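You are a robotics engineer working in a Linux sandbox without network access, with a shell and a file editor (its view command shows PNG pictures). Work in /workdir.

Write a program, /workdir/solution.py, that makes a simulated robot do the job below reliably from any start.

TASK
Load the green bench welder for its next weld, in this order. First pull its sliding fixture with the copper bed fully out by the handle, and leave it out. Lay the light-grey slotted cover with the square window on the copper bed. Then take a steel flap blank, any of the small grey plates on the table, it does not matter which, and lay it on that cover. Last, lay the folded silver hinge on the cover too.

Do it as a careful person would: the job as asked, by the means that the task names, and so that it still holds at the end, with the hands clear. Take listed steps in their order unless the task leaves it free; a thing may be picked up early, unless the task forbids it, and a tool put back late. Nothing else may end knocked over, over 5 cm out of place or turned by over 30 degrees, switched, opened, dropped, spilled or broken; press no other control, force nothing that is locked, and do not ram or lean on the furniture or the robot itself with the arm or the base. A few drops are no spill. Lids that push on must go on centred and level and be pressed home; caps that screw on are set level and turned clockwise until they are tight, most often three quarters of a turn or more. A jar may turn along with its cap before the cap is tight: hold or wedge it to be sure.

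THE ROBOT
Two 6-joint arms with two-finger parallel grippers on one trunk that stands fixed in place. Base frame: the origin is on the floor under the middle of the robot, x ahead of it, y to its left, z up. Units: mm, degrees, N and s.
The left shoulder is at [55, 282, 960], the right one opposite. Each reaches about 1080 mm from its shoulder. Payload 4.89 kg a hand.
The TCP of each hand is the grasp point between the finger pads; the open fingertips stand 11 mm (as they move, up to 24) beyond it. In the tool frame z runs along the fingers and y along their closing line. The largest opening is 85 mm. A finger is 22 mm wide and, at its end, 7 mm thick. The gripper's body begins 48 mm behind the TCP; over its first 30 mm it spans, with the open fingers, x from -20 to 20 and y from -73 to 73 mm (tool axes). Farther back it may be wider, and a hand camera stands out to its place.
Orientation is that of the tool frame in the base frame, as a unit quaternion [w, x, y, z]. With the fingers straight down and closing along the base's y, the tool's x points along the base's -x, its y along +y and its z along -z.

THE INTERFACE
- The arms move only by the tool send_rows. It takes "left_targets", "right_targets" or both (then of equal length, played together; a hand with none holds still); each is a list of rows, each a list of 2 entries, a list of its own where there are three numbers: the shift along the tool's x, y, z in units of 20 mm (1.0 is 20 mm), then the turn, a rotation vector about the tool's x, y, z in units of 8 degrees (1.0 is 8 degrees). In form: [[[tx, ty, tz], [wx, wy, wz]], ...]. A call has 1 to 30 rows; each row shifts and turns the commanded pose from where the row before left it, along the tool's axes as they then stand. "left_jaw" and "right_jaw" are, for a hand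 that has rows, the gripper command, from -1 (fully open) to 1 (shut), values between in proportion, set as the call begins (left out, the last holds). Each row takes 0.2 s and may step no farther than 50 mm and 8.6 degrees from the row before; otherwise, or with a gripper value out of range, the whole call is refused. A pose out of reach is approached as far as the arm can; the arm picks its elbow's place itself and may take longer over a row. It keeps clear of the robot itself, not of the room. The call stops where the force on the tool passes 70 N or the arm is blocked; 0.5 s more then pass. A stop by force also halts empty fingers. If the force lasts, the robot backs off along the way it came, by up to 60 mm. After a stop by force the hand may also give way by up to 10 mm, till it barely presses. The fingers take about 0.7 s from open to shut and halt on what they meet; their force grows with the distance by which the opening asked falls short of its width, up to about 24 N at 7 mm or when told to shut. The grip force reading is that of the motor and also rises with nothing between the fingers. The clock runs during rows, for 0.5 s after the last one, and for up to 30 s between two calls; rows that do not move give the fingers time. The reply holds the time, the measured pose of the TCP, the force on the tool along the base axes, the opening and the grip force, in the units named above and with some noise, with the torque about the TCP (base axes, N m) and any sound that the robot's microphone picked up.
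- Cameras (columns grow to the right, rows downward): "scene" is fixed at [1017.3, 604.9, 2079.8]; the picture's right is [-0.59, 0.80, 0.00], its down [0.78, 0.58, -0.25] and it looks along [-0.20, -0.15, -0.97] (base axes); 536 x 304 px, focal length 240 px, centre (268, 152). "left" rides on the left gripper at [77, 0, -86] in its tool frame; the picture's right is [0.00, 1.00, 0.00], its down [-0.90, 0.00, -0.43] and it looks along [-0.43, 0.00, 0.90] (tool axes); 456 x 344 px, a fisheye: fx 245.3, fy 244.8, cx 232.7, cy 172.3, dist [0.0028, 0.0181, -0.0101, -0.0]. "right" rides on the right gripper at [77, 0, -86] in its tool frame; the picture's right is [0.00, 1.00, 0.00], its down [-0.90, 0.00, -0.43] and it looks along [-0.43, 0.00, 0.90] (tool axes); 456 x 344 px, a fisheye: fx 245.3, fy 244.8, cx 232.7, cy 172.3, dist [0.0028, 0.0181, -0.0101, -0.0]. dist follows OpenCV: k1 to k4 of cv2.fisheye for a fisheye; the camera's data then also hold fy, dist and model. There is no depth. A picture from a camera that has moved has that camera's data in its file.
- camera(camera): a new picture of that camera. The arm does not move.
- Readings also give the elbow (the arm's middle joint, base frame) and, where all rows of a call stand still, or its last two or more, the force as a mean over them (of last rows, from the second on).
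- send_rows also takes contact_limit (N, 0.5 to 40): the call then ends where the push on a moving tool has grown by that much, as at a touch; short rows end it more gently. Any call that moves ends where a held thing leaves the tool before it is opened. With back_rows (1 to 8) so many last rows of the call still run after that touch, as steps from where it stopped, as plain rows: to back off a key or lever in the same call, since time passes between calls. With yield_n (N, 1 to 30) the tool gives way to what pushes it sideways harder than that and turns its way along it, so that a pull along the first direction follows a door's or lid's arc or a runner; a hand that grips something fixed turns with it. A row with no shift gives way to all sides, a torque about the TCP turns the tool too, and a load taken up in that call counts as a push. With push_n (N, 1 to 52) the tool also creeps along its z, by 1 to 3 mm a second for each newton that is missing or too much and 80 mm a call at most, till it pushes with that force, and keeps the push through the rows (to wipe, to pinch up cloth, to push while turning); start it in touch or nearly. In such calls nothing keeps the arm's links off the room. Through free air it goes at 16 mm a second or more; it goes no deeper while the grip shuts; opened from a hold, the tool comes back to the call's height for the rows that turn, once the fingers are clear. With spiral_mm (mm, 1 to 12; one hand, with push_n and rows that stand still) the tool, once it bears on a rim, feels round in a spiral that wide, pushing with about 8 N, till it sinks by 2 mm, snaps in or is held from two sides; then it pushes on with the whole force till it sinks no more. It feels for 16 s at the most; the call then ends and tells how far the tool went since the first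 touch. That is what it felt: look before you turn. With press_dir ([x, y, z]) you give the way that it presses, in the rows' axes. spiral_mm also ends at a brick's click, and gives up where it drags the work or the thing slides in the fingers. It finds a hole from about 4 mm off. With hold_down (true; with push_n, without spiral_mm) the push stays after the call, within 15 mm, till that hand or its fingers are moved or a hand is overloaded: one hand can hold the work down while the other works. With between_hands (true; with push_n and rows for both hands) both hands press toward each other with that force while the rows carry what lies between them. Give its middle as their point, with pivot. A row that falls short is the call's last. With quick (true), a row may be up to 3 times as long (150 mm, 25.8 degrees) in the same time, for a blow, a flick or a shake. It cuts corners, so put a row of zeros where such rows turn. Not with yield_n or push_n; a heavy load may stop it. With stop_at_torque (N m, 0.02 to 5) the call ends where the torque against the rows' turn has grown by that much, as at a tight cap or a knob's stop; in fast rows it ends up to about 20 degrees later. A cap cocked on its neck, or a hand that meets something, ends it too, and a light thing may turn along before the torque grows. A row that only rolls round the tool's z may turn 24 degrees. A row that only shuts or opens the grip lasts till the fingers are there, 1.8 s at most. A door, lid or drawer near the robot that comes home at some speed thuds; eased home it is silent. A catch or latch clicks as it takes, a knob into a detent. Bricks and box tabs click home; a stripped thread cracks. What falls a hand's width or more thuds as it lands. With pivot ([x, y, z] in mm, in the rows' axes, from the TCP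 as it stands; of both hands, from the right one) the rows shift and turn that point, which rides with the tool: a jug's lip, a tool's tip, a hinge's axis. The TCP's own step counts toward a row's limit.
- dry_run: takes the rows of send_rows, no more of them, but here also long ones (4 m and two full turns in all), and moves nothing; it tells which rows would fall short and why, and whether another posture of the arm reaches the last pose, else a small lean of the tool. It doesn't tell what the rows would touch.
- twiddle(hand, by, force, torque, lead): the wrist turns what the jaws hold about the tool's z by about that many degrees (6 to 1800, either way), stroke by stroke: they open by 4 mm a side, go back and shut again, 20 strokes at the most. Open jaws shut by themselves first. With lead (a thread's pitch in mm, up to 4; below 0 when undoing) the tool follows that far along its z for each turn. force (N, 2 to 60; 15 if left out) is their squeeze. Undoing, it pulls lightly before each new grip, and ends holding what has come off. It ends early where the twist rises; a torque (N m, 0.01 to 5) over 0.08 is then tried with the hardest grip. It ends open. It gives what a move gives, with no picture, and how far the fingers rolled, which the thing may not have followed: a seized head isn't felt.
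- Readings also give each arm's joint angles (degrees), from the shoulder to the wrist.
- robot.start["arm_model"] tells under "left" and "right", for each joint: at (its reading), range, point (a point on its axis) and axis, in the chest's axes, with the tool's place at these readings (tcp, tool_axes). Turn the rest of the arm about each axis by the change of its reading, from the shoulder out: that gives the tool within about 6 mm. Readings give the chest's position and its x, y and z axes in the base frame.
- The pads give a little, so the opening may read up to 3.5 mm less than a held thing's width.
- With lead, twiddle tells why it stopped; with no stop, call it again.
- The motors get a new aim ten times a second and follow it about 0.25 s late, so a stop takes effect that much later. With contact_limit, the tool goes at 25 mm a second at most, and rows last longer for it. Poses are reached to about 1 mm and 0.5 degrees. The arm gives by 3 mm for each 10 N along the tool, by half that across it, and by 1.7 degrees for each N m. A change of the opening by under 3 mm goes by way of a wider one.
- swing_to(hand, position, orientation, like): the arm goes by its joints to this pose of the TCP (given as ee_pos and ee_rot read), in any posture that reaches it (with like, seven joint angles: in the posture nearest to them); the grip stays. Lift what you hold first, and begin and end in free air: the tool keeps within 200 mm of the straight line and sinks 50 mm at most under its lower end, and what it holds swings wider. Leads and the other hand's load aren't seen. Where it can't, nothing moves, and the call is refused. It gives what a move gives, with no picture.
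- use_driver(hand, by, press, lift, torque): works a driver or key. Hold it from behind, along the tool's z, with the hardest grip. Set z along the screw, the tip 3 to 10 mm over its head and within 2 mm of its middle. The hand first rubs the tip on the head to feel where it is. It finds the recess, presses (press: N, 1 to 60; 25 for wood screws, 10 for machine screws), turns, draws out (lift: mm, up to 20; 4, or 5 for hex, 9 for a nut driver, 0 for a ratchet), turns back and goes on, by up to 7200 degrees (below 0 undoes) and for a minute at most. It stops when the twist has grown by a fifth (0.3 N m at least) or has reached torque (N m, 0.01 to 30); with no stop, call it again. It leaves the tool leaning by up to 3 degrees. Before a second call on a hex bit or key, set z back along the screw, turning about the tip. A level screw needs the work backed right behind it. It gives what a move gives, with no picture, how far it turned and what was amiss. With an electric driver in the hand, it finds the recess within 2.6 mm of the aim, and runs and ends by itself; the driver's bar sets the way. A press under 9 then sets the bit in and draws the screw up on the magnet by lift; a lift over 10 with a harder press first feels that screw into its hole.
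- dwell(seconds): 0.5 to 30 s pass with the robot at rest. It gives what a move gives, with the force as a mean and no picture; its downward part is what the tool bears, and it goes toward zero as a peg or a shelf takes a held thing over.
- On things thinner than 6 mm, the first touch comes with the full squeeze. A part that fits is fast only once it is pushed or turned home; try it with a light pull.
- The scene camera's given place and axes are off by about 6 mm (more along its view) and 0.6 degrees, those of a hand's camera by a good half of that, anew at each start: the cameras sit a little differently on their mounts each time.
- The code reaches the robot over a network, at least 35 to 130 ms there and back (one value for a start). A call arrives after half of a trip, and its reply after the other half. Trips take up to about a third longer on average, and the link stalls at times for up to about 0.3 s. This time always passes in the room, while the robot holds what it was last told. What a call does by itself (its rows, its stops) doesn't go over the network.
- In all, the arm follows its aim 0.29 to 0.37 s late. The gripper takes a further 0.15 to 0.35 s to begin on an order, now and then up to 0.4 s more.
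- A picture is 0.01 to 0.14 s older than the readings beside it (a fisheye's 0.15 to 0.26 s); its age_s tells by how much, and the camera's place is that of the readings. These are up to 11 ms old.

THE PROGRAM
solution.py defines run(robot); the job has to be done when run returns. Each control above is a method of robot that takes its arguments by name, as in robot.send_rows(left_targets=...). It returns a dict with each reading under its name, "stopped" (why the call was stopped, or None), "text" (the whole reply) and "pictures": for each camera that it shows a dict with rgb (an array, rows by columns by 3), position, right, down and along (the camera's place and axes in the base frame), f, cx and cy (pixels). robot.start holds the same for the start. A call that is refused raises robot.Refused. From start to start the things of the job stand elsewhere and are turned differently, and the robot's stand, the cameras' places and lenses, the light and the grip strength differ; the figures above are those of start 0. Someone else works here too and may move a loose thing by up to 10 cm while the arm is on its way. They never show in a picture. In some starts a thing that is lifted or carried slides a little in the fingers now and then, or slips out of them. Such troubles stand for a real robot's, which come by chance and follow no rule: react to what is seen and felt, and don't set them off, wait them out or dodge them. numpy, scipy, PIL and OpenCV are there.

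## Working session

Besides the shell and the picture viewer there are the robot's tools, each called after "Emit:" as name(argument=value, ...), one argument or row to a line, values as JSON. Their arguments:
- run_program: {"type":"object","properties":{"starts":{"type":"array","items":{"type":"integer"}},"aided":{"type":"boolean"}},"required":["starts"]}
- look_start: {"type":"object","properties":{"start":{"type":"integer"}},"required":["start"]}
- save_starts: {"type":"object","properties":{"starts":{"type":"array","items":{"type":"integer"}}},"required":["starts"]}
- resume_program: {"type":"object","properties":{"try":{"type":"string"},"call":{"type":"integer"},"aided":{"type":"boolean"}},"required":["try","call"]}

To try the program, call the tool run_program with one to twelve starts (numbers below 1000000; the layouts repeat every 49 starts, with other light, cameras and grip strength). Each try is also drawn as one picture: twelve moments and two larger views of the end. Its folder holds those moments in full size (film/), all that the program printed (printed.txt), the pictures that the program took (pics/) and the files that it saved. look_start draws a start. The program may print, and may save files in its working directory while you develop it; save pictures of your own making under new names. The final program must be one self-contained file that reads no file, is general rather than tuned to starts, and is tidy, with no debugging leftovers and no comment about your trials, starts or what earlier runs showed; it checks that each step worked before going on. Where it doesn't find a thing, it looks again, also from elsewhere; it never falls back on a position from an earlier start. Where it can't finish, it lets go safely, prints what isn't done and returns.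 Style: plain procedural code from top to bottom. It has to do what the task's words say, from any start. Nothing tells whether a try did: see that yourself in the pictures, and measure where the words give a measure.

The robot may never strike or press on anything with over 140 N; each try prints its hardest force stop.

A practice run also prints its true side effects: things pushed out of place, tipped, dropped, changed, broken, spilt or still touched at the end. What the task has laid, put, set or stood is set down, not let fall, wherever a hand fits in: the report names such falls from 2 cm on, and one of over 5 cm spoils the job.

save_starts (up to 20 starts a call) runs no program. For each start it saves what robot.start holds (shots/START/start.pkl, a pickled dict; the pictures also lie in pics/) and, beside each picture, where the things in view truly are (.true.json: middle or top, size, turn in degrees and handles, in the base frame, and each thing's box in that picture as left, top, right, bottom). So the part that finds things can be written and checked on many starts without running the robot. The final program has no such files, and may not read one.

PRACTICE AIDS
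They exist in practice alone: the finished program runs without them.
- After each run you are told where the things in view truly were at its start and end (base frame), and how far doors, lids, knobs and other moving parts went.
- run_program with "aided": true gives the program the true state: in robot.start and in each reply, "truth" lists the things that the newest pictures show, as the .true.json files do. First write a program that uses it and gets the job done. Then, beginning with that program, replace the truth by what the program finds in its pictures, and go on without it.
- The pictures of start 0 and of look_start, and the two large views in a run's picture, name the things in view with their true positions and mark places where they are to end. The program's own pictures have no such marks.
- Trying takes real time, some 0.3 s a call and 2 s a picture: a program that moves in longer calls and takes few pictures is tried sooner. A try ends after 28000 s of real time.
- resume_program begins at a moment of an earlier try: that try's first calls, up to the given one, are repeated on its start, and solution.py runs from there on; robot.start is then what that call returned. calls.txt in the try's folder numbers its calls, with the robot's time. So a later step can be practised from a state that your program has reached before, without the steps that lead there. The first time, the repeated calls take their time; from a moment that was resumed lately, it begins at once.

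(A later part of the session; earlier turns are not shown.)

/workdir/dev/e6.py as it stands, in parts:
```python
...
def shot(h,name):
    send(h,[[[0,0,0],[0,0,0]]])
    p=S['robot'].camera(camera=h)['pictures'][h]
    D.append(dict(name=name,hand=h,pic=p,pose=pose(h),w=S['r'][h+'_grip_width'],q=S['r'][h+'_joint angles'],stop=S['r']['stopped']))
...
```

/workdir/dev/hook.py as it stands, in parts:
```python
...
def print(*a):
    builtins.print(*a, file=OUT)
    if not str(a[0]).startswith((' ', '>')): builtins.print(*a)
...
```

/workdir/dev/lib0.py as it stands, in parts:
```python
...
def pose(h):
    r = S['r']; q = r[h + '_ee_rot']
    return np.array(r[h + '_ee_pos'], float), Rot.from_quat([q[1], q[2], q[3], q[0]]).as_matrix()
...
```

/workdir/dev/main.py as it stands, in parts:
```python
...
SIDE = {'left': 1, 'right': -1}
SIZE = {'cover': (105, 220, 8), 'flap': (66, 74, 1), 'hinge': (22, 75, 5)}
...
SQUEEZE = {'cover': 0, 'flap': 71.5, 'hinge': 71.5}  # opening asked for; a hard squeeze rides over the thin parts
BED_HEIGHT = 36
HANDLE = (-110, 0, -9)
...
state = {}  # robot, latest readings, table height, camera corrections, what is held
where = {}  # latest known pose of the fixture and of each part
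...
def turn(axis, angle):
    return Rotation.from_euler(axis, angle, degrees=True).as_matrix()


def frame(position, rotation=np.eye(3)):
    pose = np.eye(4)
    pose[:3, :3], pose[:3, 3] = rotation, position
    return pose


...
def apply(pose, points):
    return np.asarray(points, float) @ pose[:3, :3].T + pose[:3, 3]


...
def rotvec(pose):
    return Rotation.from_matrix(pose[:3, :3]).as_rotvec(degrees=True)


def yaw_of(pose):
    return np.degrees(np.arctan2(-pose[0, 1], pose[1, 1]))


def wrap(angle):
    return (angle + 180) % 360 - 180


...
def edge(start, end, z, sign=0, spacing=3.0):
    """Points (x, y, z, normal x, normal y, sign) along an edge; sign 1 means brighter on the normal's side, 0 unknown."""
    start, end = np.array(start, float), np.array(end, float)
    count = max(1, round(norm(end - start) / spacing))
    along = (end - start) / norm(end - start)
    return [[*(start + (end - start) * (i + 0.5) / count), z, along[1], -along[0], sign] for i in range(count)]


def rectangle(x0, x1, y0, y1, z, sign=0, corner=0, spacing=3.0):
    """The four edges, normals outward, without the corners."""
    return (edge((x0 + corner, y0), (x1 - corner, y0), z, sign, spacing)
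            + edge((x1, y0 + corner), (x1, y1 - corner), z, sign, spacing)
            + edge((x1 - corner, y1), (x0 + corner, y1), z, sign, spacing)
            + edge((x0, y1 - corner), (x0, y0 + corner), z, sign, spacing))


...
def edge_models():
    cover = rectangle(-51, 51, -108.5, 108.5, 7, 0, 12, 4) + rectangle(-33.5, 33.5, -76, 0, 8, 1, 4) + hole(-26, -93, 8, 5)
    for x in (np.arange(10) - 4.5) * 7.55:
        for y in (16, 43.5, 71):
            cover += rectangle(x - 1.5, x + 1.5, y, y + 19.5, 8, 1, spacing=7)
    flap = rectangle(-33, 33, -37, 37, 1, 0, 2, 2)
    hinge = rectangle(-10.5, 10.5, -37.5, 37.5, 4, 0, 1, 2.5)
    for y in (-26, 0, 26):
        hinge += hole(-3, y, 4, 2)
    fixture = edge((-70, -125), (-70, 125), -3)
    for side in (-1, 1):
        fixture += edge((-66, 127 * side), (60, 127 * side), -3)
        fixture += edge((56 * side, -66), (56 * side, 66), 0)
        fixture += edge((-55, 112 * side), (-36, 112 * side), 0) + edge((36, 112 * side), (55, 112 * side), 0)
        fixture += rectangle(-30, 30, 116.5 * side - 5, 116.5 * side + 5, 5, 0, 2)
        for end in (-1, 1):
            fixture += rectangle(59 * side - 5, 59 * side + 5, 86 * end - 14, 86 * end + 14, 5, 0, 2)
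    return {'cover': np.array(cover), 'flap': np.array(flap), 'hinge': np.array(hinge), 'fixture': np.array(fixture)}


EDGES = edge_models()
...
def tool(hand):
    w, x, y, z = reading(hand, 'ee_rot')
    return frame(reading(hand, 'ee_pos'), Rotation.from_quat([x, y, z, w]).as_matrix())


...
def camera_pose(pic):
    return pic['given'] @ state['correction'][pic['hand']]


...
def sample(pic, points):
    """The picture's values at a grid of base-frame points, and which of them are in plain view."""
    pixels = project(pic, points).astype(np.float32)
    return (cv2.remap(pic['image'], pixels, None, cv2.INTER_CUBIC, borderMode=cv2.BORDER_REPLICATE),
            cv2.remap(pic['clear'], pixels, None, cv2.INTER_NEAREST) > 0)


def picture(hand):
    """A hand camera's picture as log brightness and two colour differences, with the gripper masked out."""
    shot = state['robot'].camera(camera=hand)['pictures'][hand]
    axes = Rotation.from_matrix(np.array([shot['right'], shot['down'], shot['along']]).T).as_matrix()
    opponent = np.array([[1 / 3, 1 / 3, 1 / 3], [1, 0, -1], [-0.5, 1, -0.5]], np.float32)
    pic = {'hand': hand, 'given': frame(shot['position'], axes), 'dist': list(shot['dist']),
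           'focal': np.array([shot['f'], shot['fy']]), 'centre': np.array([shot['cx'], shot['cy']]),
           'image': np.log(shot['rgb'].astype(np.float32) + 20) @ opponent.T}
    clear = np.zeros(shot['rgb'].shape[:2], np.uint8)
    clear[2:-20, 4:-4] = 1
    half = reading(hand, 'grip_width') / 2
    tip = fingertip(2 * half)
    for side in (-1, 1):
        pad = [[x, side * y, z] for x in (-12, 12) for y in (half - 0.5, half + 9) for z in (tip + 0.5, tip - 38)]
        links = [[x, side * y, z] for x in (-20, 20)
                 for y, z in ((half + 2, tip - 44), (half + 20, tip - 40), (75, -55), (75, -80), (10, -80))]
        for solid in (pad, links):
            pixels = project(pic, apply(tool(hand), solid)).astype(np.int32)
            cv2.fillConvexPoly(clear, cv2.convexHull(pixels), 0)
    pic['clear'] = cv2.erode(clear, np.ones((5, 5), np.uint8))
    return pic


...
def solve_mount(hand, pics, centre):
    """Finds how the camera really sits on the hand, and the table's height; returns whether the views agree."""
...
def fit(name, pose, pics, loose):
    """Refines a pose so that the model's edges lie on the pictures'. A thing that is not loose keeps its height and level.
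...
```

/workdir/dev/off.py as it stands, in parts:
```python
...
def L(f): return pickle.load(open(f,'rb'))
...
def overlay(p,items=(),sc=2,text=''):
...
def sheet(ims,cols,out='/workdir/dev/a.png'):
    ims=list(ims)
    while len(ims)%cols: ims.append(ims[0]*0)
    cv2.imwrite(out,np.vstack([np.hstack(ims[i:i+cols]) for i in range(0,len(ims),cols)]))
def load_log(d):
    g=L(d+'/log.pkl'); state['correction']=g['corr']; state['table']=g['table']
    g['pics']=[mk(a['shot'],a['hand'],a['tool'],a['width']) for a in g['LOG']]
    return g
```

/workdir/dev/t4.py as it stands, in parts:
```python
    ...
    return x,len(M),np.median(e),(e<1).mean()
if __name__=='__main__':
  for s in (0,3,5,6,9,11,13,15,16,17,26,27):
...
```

```bash
cd /workdir; cat > dev/t12.py <<'E'
from off import *
for s in (5,26):
  g=load_log('runs/011_start%d'%s)
  for h in SIDE:
    E=[(e,p) for e,p in zip(g['LOG'],g['pics']) if e['hand']==h]
    A=np.vstack([np.c_[e['tool'][:3,:3],np.eye(3)] for e,p in E]); b=np.concatenate([p['given'][:3,3]-e['tool'][:3,3] for e,p in E])
    x=np.linalg.lstsq(A,b,rcond=None)[0]; print(s,h,x,'res',np.std(A@x-b))
    Mn=inv(E[0][0]['tool'])@E[0][1]['given']
    print(np.array([np.r_[(inv(e['tool'])@p['given'])[:3,3],rotvec(inv(Mn)@inv(e['tool'])@p['given'])] for e,p in E[:8]]))
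E
python3 dev/t12.py
```

```text
5 left [ 76.76   0.08 -86.46   0.43   0.84  -1.05] res 0.14753642176520582
[[ 76.5    1.2  -85.4   -0.    -0.     0.  ]
 [ 75.97  -0.17 -85.14   0.08   0.03   0.04]
 [ 76.37  -0.15 -84.94   0.06   0.07   0.02]
 [ 76.63   0.86 -85.52   0.09   0.09   0.  ]
 [ 76.2    0.94 -85.41  -0.     0.02   0.02]
 [ 78.1    0.39 -86.08  -0.12   0.08   0.07]
 [ 77.61   0.68 -85.43  -0.01  -0.01   0.05]
 [ 76.2    0.91 -85.3   -0.03   0.07   0.03]]
5 right [ 76.72  -0.07 -86.24   0.13   0.68   0.88] res 0.15061689047527155
[[ 76.6    0.3  -87.3   -0.     0.     0.  ]
 [ 77.15   0.51 -86.97  -0.06  -0.05   0.03]
 [ 76.9    0.18 -87.07  -0.11   0.12   0.04]
 [ 76.14   0.54 -87.08  -0.02   0.09  -0.02]
 [ 76.65   0.8  -87.19  -0.05  -0.04   0.04]
 [ 75.65  -0.49 -86.66   0.11   0.2    0.11]
 [ 75.88  -0.43 -87.06   0.1    0.08  -0.07]
 [ 76.78   0.62 -86.95  -0.05  -0.01  -0.02]]
26 left [ 76.77  -0.08 -86.29   0.72   0.53  -0.66] res 0.15589127414517695
[[ 75.8    0.7  -85.8    0.     0.    -0.  ]
 [ 75.91  -0.49 -85.65   0.14   0.04  -0.14]
 [ 76.52  -0.79 -85.2    0.1   -0.05  -0.14]
 [ 76.66   0.34 -85.2    0.02   0.08  -0.06]
 [ 76.2    0.67 -85.6   -0.06  -0.05  -0.01]
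 [ 77.28   0.62 -86.02   0.1    0.14  -0.02]
 [ 77.38   0.61 -85.67   0.03   0.1   -0.11]
 [ 76.16   0.23 -85.51   0.04   0.06  -0.05]]
26 right [ 76.79   0.01 -86.12   0.41   0.36   0.89] res 0.16508579711819082
[[ 76.1    0.3  -87.1   -0.     0.     0.  ]
 [ 77.08   0.27 -87.09   0.02   0.07   0.01]
 [ 76.72   0.86 -87.12   0.03   0.06   0.05]
 [ 75.87   0.46 -86.94   0.09  -0.02  -0.14]
 [ 76.42   0.13 -86.84  -0.07  -0.01  -0.04]
 [ 76.32  -0.34 -86.68   0.05  -0.04   0.01]
 [ 76.45  -0.36 -87.15   0.09  -0.01  -0.03]
 [ 76.5    0.45 -87.1    0.04  -0.01  -0.08]]
```

```bash
cd /workdir; python3 - <<'E'
s=open('dev/main.py').read()
s=s.replace("""    pic = {'hand': hand, 'given': frame(shot['position'], axes), 'dist': list(shot['dist']),""","""    pic = {'hand': hand, 'given': frame(tool(hand)[:3, 3], axes) @ frame(TCP_TO_CAMERA), 'dist': list(shot['dist']),""")
s=s.replace("""BED_HEIGHT = 36""","""TCP_TO_CAMERA = (0, -32.5, -110.8)                  # in the camera's axes, as built
BED_HEIGHT = 36""")
open('dev/main.py','w').write(s)
E
cat > dev/t13.py <<'E'
from off import *
import glob
out={}
for d in sorted(glob.glob('runs/011_*')):
    g=load_log(d); o=d[9:]
    for use in (0,1):
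      for h in SIDE:
        state['correction'][h]=np.eye(4); state['table']=750
        pics=[p for e,p in zip(g['LOG'][:22],g['pics']) if e['hand']==h and (e['tag'].startswith('calib') or use)]
        ok=solve_mount(h,pics,(750,230*SIDE[h]))
        c=state['correction'][h]
        if h=='right':
            k=[c for c in g['CALLS'] if c['name']=='fixture'][2]; t=g['LOG'][k['ids'][0]]['truth']['fixture']['top']
            p,_=fit('fixture',frame(t),[g['pics'][i] for i in k['ids']],True)
            o+=' R %.2f %s fx %s yaw %.2f |'%(state['table'],rotvec(c),p[:3,3]-t,yaw_of(p))
        else: o+=' L %.2f'%state['table']
    print(o); out[d]=(dict(state['correction']),state['table'])
pickle.dump(out,open('dev/cal011.pkl','wb'))
E
python3 dev/t13.py
```

```text
start11 L 749.59 R 750.47 [-0.32  0.61  0.02] fx [-0.94 -0.58  0.86] yaw 0.25 | L 749.65 R 750.50 [-0.34  0.37  0.16] fx [-0.99 -0.77  1.  ] yaw 0.04 |
start13 L 749.85 R 749.67 [-0.05  0.26 -0.05] fx [-0.54 -0.26 -0.54] yaw 0.07 | L 749.91 R 749.74 [ 0.03  0.18 -0.01] fx [-0.93 -0.64 -0.05] yaw 0.10 |
start15 L 749.59 R 749.67 [-0.41  0.08 -0.3 ] fx [-0.65  0.24 -1.  ] yaw -0.01 | L 749.89 R 749.66 [-0.37 -0.01 -0.27] fx [-1.04 -0.14 -0.63] yaw 0.01 |
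start26 L 749.97 R 750.14 [-0.16  0.39  0.07] fx [-0.49 -0.33  0.1 ] yaw -0.24 | L 750.03 R 750.21 [-0.1   0.44 -0.1 ] fx [-0.84 -0.57  0.53] yaw -0.03 |
start27 L 749.67 R 750.19 [0.02 0.24 0.12] fx [-0.63 -0.17  0.08] yaw 0.14 | L 749.73 R 750.23 [-0.    0.07  0.3 ] fx [-0.92 -0.58  0.5 ] yaw 0.00 |
start3 L 749.21 R 749.87 [-0.04  0.25  0.14] fx [-0.56  0.07 -0.45] yaw -0.09 | L 749.29 R 749.96 [-0.07  0.25  0.09] fx [-0.94 -0.23  0.08] yaw 0.06 |
start5 L 749.49 R 749.80 [-0.17 -0.08 -0.28] fx [-0.59  0.13 -0.24] yaw 0.22 | L 749.61 R 749.93 [-0.18 -0.09 -0.14] fx [-0.91 -0.31  0.2 ] yaw 0.23 |
start6 L 750.02 R 750.05 [0.22 0.28 0.36] fx [-0.58 -0.06 -0.44] yaw -0.07 | L 750.13 R 750.13 [0.25 0.24 0.31] fx [-1.04 -0.44  0.17] yaw 0.07 |
```

```bash
cd /workdir; cat > dev/t14.py <<'E'
from off import *
import glob
cal=L('dev/cal011.pkl')
def offsets(name,pose,pic,span=3.5):
    edges=EDGES[name]; points, normals = apply(pose, edges[:, :3]), edges[:, 3:5] @ pose[:3, :2].T
    o=np.arange(-span,span+.01,.25)
    image, clear = sample(pic, points[:, None] + o[:, None] * normals[:, None])
    slope = np.gradient(cv2.GaussianBlur(image, (0, 1), 1.5, sigmaY=0.01), o, axis=1)
    st = np.where(edges[:, 5:] > 0, slope[..., 0], norm(slope, axis=-1))
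    k=st.argmax(1); r=o[k]; r[~clear.all(1)|(k==0)|(k==len(o)-1)]=np.nan
    return r,st.max(1)
def groups(name):
    E=EDGES[name]; G={}
    for i,e in enumerate(E):
        ax=0 if abs(e[3])>.99 else 1 if abs(e[4])>.99 else None
        if ax is None: continue
        key=('xy'[ax],round(e[ax],1),e[2],int(np.sign(e[3+ax])), (int(np.sign(e[1-ax])) if name=='fixture' and e[2]==5 and (abs(e[0])>40) else 0))
        G.setdefault(key,[]).append(i)
    return G
if __name__=='__main__':
    R=[[],[]];S=[[],[]]
    for d in sorted(cal):
        g=load_log(d); state['correction'],state['table']=cal[d]
        k=[c for c in g['CALLS'] if c['name']=='fixture'][2]; t=g['LOG'][k['ids'][0]]['truth']['fixture']['top']
        for v in (0,1):
            r,s=offsets('fixture',frame(t),g['pics'][k['ids'][v]]); R[v].append(r); S[v].append(s)
    import warnings; warnings.simplefilter('ignore')
    for key,idx in sorted(groups('fixture').items()):
        o=str(key).replace('np.float64','').ljust(36)
        for v in (0,1):
            m=np.nanmedian(np.array(R[v])[:,idx],1)*key[3]; o+=' | %5.2f +-%.2f s%.2f'%(np.nanmedian(m),np.nanstd(m),np.median(np.array(S[v])[:,idx]))
        print(o)
    ims=[]
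    for v in (0,1): ims.append(overlay(g['pics'][k['ids'][v]],[('fixture',frame(t))],2))
    sheet(ims,2)
E
python3 dev/t14.py
```

```text
('x', (-70.0), (-3.0), 1, 0)         | -1.25 +-0.31 s0.37 | -0.38 +-0.17 s0.35
('x', (-64.0), (5.0), -1, -1)        | -1.38 +-0.25 s0.17 | -2.69 +-0.14 s0.27
('x', (-64.0), (5.0), -1, 1)         | -1.75 +-0.28 s0.28 | -2.62 +-0.23 s0.16
('x', (-56.0), (0.0), 1, 0)          | -2.00 +-0.56 s0.36 | -1.00 +-0.11 s0.34
('x', (-54.0), (5.0), 1, -1)         | -0.25 +-0.25 s0.26 | -1.00 +-0.12 s0.18
('x', (-54.0), (5.0), 1, 1)          | -1.25 +-0.46 s0.10 | -1.06 +-0.42 s0.08
('x', (-30.0), (5.0), -1, 0)         | -0.44 +-0.37 s0.24 | -0.88 +-0.45 s0.27
('x', (30.0), (5.0), 1, 0)           | -0.75 +-0.43 s0.08 | -0.31 +-0.37 s0.15
('x', (54.0), (5.0), -1, -1)         | -0.75 +-0.34 s0.11 | -0.75 +-0.47 s0.19
('x', (54.0), (5.0), -1, 1)          | -1.38 +-0.52 s0.14 | -0.94 +-0.46 s0.16
('x', (56.0), (0.0), 1, 0)           | -0.81 +-0.64 s0.12 | -0.25 +-0.43 s0.14
('x', (64.0), (5.0), 1, -1)          |  0.00 +-0.84 s0.12 |  0.38 +-0.52 s0.16
('x', (64.0), (5.0), 1, 1)           | -0.06 +-1.08 s0.12 |  0.62 +-0.25 s0.08
('y', (-127.0), (-3.0), -1, 0)       | -1.88 +-0.43 s0.13 | -3.00 +-0.08 s0.11
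('y', (-121.5), (5.0), -1, 0)        | -1.00 +-0.57 s0.13 | -0.69 +-0.28 s0.40
('y', (-112.0), (0.0), -1, 0)        | -0.88 +-0.41 s0.17 | -1.75 +-0.24 s0.26
('y', (-111.5), (5.0), 1, 0)         |  0.25 +-0.45 s0.17 | -0.50 +-0.24 s0.33
('y', (-100.0), (5.0), -1, -1)       |  1.06 +-0.42 s0.26 |  0.69 +-0.22 s0.60
('y', (-100.0), (5.0), -1, 1)        |  1.31 +-0.57 s0.13 |  0.38 +-0.34 s0.31
('y', (-72.0), (5.0), 1, -1)         |  1.38 +-0.24 s0.18 |  1.00 +-0.53 s0.17
('y', (-72.0), (5.0), 1, 1)          |  1.94 +-0.22 s0.20 |  0.31 +-0.27 s0.15
('y', (72.0), (5.0), -1, -1)         | -1.12 +-0.36 s0.68 | -2.31 +-0.49 s0.38
('y', (72.0), (5.0), -1, 1)          | -2.44 +-0.24 s0.42 | -1.88 +-0.48 s0.28
('y', (100.0), (5.0), 1, -1)         | -1.38 +-0.24 s0.16 |  0.12 +-0.37 s0.06
('y', (100.0), (5.0), 1, 1)          | -2.00 +-0.25 s0.11 | -1.75 +-1.08 s0.06
('y', (111.5), (5.0), -1, 0)         | -0.50 +-0.35 s0.59 | -1.88 +-0.48 s0.36
('y', (112.0), (0.0), -1, 0)         |  0.62 +-0.27 s0.18 | -0.06 +-0.53 s0.09
('y', (121.5), (5.0), 1, 0)          |  0.50 +-0.34 s0.12 | -0.50 +-0.43 s0.05
('y', (127.0), (-3.0), -1, 0)        |  1.75 +-0.27 s0.15 | -1.88 +-0.16 s0.11
```

View /workdir/dev/a.png

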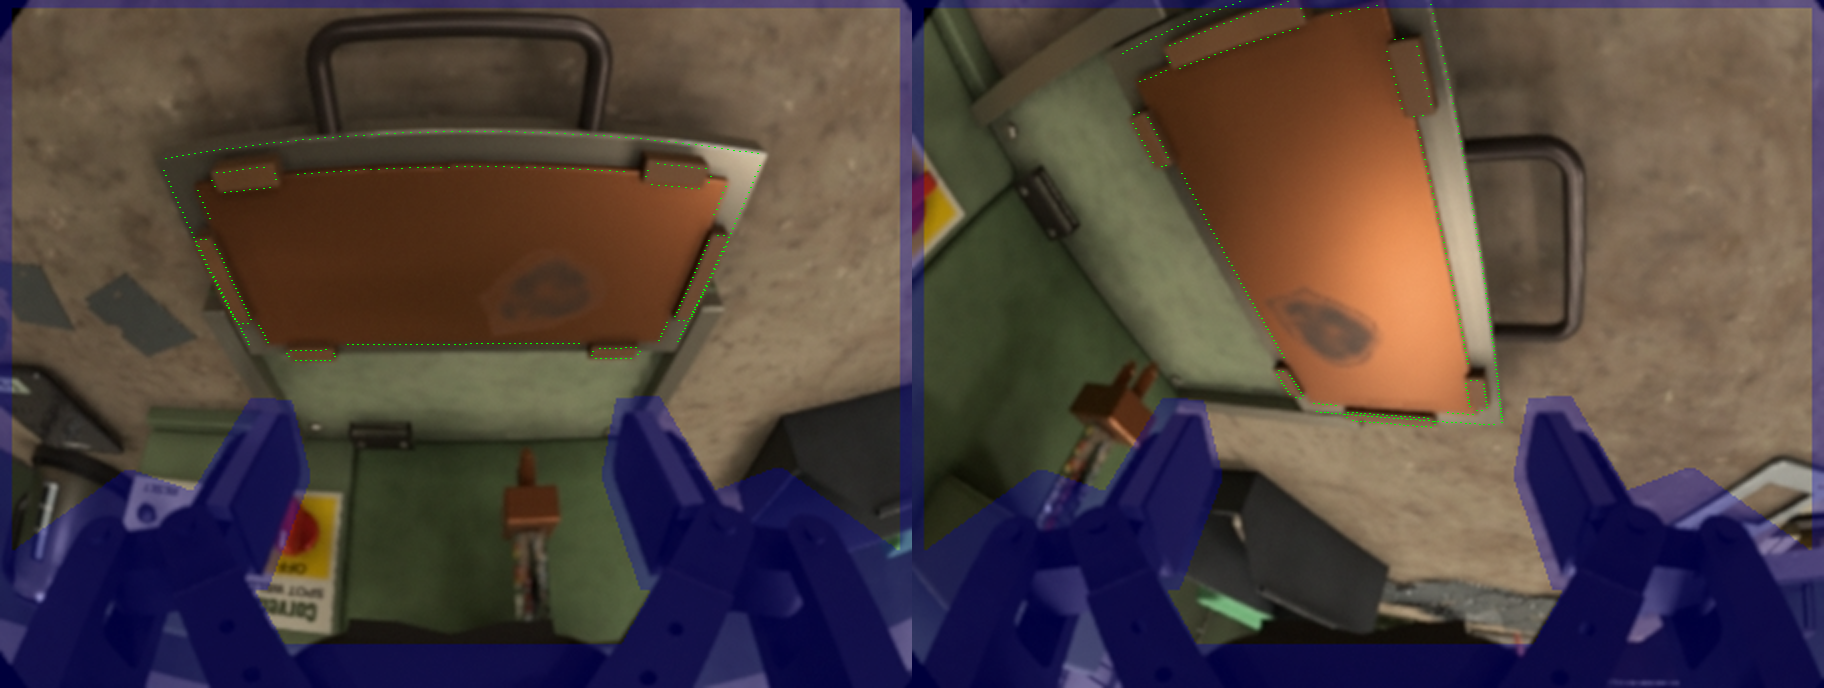

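```bash
cd /workdir; python3 - <<'E'
s=open('dev/main.py').read()
a=s.index("    fixture = edge((-70, -125)"); b=s.index("    return {'cover': np.array(cover)")
s=s[:a]+"""    fixture = edge((-70, -128), (-70, 128), -5) + edge((-55.5, -66), (-55.5, 66), -4) + edge((55.5, -66), (55.5, 66), 0)
    for side in (-1, 1):
        fixture += edge((-66, 130 * side), (60, 130 * side), -5)
        fixture += edge((-54, 113 * side), (-36, 113 * side), 0) + edge((36, 113 * side), (54, 113 * side), 0)
        fixture += rectangle(-30, 30, 117.3 * side - 5.6, 117.3 * side + 5.6, 4, 0, 2)
        for end in (-1, 1):
            fixture += rectangle(59.8 * side - 5.7, 59.8 * side + 5.7, 85 * end - 14.2, 85 * end + 14.2, 4, 0, 2)
"""+s[b:]
open('dev/main.py','w').write(s)
E
cat > dev/t15.py <<'E'
from t14 import *
import warnings; warnings.simplefilter('ignore')
def tpose(t,name):
    return frame(np.array(t['centre'])-[0,0,SIZE[name][2]/2],turn('z',t['yaw']))
FX=[];R={};ER={}
for d in sorted(cal):
    g=load_log(d); state['correction'],state['table']=cal[d]
    for k in [c for c in g['CALLS'] if c['name']=='fixture'][2:3]:
        t=g['LOG'][k['ids'][0]]['truth']['fixture']['top']
        p,_=fit('fixture',frame(np.add(t,[1,1,0])),[g['pics'][i] for i in k['ids']],True); FX.append(np.r_[p[:3,3]-t,rotvec(p)])
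    for k in [c for c in g['CALLS'] if c['name']=='cover'][1:]:
        e=g['LOG'][k['ids'][-1]]; t=e['truth'].get('cover')
        if not t: continue
        kind=k['tag'][-1].split(':')[0]+('-up' if e['tool'][2,2]<-.98 else '-lean')+('-held' if e['width']<25 else '')
        pics=[g['pics'][i] for i in k['ids']]
        p,_=fit('cover',k['pose'],pics,e['width']<25 or len(pics)>1)
        T=tpose(t,'cover'); ER.setdefault(kind,[]).append(np.r_[T[:3,:3].T@(p[:3,3]-T[:3,3]),wrap(yaw_of(p)-t['yaw']),rotvec(inv(T)@p)[:2]])
        R.setdefault(kind,[]).append(offsets('cover',p,pics[0],3.)[0])
print('fixture',np.mean(FX,0),np.std(FX,0))
for k in ER: print(k.ljust(16),len(ER[k]),np.median(ER[k],0),np.std(ER[k],0))
print(list(R))
for key,idx in sorted(groups('cover').items()):
    if key[0]=='x' and 5<abs(key[1])<28: continue
    o=str(key[:4]).replace('np.float64','').ljust(30)
    for v in R:
        m=np.nanmedian(np.array(R[v])[:,idx],1)*key[3]; o+=' |%5.1f %.1f'%(np.nanmedian(m),np.nanstd(m))
    print(o)
E
python3 dev/t15.py
```

```text
fixture [-0.22 -0.12  0.18 -0.14  0.09  0.  ] [0.07 0.21 0.37 0.06 0.11 0.07]
take-lean        16 [ 0.31  0.1   0.84 -0.18 -0.    0.  ] [0.33 0.3  0.27 0.26 0.   0.  ]
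take-lean-held   8 [ 0.75  0.71  1.67 -0.   -0.27 -0.5 ] [0.43 0.47 0.55 0.19 0.13 0.28]
lay-lean-held    16 [ 0.81  0.8   1.53  0.17 -0.48 -0.4 ] [0.47 0.38 0.52 0.23 1.02 2.63]
load-lean        8 [ 1.18 -0.17  0.87  0.53 -0.11  0.49] [0.33 0.26 0.39 0.28 0.08 0.13]
take-up          10 [ 0.3  -0.52  0.77 -0.23  0.   -0.  ] [0.29 0.45 0.12 0.2  0.   0.  ]
take-up-held     5 [ 0.77  0.08  2.08 -0.2  -0.1  -0.37] [0.57 0.7  0.59 0.3  0.89 1.35]
lay-up-held      14 [ 0.87 -0.25  1.9  -0.03  0.37 -0.36] [0.37 0.48 0.46 0.26 0.46 0.51]
['take-lean', 'take-lean-held', 'lay-lean-held', 'load-lean', 'take-up', 'take-up-held', 'lay-up-held']
('x', (-51.0), (7.0), -1)      | -0.2 0.3 | -0.4 0.2 | -0.5 0.2 |  0.2 0.6 |  0.1 0.3 |  0.0 0.2 | -0.1 0.1
('x', (-35.5), (8.0), -1)      |  0.4 0.3 |  0.2 0.1 |  0.4 0.2 |  0.2 0.3 |  0.4 0.2 |  0.2 0.2 |  0.4 0.3
('x', (-33.5), (8.0), -1)      |  0.0 0.3 |  0.2 0.1 |  0.2 0.1 |  0.9 0.3 |  0.2 0.3 |  0.0 0.2 |  0.0 0.2
('x', (-32.5), (8.0), 1)       | -0.8 0.3 | -1.3 0.6 | -0.4 0.5 |  0.4 0.3 | -0.5 0.2 |  0.0 0.1 | -0.2 0.2
('x', (-31.0), (8.0), -1)      |  0.2 0.5 |  nan nan |  nan nan |  0.6 0.6 | -0.4 0.1 | -1.8 0.0 | -0.5 0.0
('x', (-2.3), (8.0), 1)        | -0.4 0.2 |  0.0 0.1 |  0.0 0.1 | -0.2 0.2 | -0.2 0.2 | -0.1 0.2 | -0.1 0.2
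('x', (2.3), (8.0), -1)        |  0.2 0.1 |  0.2 0.2 |  0.2 0.2 |  0.2 0.2 |  0.2 0.4 |  0.2 0.1 |  0.1 0.1
('x', (32.5), (8.0), -1)       |  0.2 0.2 | -0.1 0.1 |  0.0 0.2 |  0.2 0.1 |  0.2 0.4 | -0.2 0.2 |  0.0 0.1
('x', (33.5), (8.0), 1)        | -0.2 0.2 |  nan nan |  nan nan | -0.8 0.2 |  0.0 0.1 | -0.4 0.5 | -1.0 0.4
('x', (35.5), (8.0), 1)        | -0.4 0.2 | -0.2 0.1 | -0.4 0.1 | -0.5 0.2 | -0.2 0.2 | -0.5 0.3 | -0.8 0.2
('x', (51.0), (7.0), 1)        |  0.5 0.3 |  0.2 0.2 |  0.2 0.6 |  0.8 0.8 |  0.1 0.5 |  0.2 0.1 |  0.0 0.6
('y', (-108.5), (7.0), -1)     |  0.0 0.6 |  1.7 0.6 |  1.9 0.7 | -0.4 0.2 |  0.5 0.5 |  2.2 0.8 |  1.3 0.7
('y', (-98.0), (8.0), -1)      |  2.0 0.4 |  nan nan |  nan nan |  1.4 0.3 |  1.2 0.2 |  1.0 0.0 |  0.5 0.2
('y', (-88.0), (8.0), 1)       | -1.5 1.0 |  nan nan |  nan nan | -1.4 0.6 | -0.6 0.8 |  0.0 0.0 | -0.2 0.0
('y', (-76.0), (8.0), -1)      | -0.2 0.7 |  nan nan |  nan nan | -1.6 0.3 | -1.1 0.3 |  0.5 0.8 |  0.4 0.9
('y', (0.0), (8.0), 1)         | -0.5 0.3 |  0.0 0.1 |  0.0 0.1 | -1.1 0.2 | -0.5 0.2 |  0.0 0.1 | -0.1 0.1
('y', (16.0), (8.0), -1)       |  0.0 0.2 | -0.1 0.2 |  0.0 0.1 | -0.5 0.1 |  0.0 0.2 | -0.1 0.2 | -0.2 0.2
('y', (35.5), (8.0), 1)        | -0.1 0.3 |  0.2 0.1 |  0.1 0.2 | -0.5 0.2 | -0.2 0.3 |  0.2 0.6 |  0.0 0.5
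('y', (43.5), (8.0), -1)       |  0.0 0.2 |  0.0 0.2 | -0.1 0.1 | -0.2 0.1 |  0.3 0.3 |  0.0 0.7 | -0.2 0.3
('y', (63.0), (8.0), 1)        |  0.2 0.3 |  0.2 0.1 |  0.2 0.1 | -0.2 0.1 |  0.2 0.4 |  0.0 0.2 |  0.0 0.7
('y', (71.0), (8.0), -1)       |  0.2 0.4 | -0.2 0.2 | -0.2 0.2 |  0.2 0.1 |  0.6 0.4 |  0.0 0.2 | -0.2 0.4
('y', (90.5), (8.0), 1)        |  0.6 0.4 |  0.1 0.2 |  0.2 0.2 |  0.3 0.2 |  0.8 0.5 |  0.3 0.3 |  0.1 0.3
('y', (108.5), (7.0), 1)       |  nan nan |  nan nan |  nan nan |  1.0 0.2 |  1.1 0.4 |  nan nan |  nan nan
```

```bash
cd /workdir; cat > dev/t16.py <<'E'
from t14 import *
import warnings; warnings.simplefilter('ignore')
name=sys.argv[1]; rows=[]
for d in sorted(cal):
    g=load_log(d); state['correction'],state['table']=cal[d]
    for e,p in zip(g['LOG'],g['pics']):
        t=e['truth'].get(name)
        if not t or e['width']<30 or t['tilt'] or t['centre'][2] not in(754,790): continue
        if t['centre'][2]==790 and 'flap' in e['truth'] and e['truth']['flap']['centre'][2]>770: continue
        T=frame(np.array(t['centre'])-[0,0,4],turn('z',t['yaw'])); eye=apply(inv(T),camera_pose(p)[:3,3])
        if norm(eye)>260: continue
        r,s=offsets(name,T,p,3.); E=EDGES[name]
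        sl=((E[:,:2]-eye[:2])*E[:,3:5]).sum(1)/(eye[2]-E[:,2]); rows.append((r,sl))
R=np.array([r for r,s in rows]); SL=np.array([s for r,s in rows]); print(len(R))
for key,idx in sorted(groups(name).items()):
    r=R[:,idx].ravel(); s=SL[:,idx].ravel(); ok=~np.isnan(r); o=str(key[:4]).replace('np.float64','').ljust(28)
    for lo,hi in((-2,-.8),(-.8,-.3),(-.3,.3),(.3,.8),(.8,2)):
        m=ok&(s*key[3]>lo)&(s*key[3]<hi); o+=' %5.1f'%(np.median(r[m])*key[3]) if m.sum()>8 else '     .'
    if not(key[0]=='x' and 7<abs(key[1])<24): print(o)
E
python3 dev/t16.py cover
```

```text
73
('x', (-51.0), (7.0), -1)     -0.8  -0.2  -0.8  -1.0     .
('x', (-35.5), (8.0), -1)     -0.0   0.5   0.5   0.2     .
('x', (-33.5), (8.0), -1)      0.5  -0.0  -0.5  -0.5     .
('x', (-32.5), (8.0), 1)      -0.5  -0.5  -0.5  -0.2     .
('x', (-31.0), (8.0), -1)      0.5  -0.2     .     .     .
('x', (-27.9), (8.0), -1)     -0.0   0.5   0.5   0.2     .
('x', (-24.9), (8.0), 1)      -0.5  -0.5  -0.5  -0.5  -0.2
('x', (-5.3), (8.0), -1)       0.2   0.2   0.8   0.5   0.5
('x', (-2.3), (8.0), 1)        0.0  -0.2  -0.2  -0.2  -0.2
('x', (2.3), (8.0), -1)        0.5   0.5   0.5   0.5   0.5
('x', (5.3), (8.0), 1)        -0.1  -0.2  -0.2  -0.2  -0.2
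('x', (24.9), (8.0), -1)       0.8   0.8   0.8   0.8   0.8
('x', (27.9), (8.0), 1)        0.0   0.0   0.0  -0.2   0.2
('x', (32.5), (8.0), -1)       0.8   0.8   0.8   0.8   0.8
('x', (33.5), (8.0), 1)        0.2   0.2   0.0  -0.2  -0.8
('x', (35.5), (8.0), 1)        0.0   0.2   0.0  -0.1   0.4
('x', (51.0), (7.0), 1)        2.2   1.5   0.8   0.2   1.0
('y', (-108.5), (7.0), -1)    -1.2  -1.2  -0.8   1.5     .
('y', (-98.0), (8.0), -1)      1.0   0.2     .     .     .
('y', (-88.0), (8.0), 1)      -2.0  -2.1     .     .     .
('y', (-76.0), (8.0), -1)     -1.8  -2.2  -2.5  -2.5  -2.5
('y', (0.0), (8.0), 1)        -1.2  -1.2  -1.2  -1.5  -2.0
('y', (16.0), (8.0), -1)      -0.8  -0.5  -0.8  -1.0  -0.5
('y', (35.5), (8.0), 1)       -0.5  -0.5  -0.8  -1.0  -1.0
('y', (43.5), (8.0), -1)      -0.5  -0.0  -0.2  -0.5  -0.2
('y', (63.0), (8.0), 1)          .   0.2  -0.2   0.0  -0.4
('y', (71.0), (8.0), -1)         .   0.5  -0.0   0.2   0.5
('y', (90.5), (8.0), 1)          .     .   0.5   0.2   0.0
('y', (108.5), (7.0), 1)         .  -0.8   1.5   0.8   0.8
```

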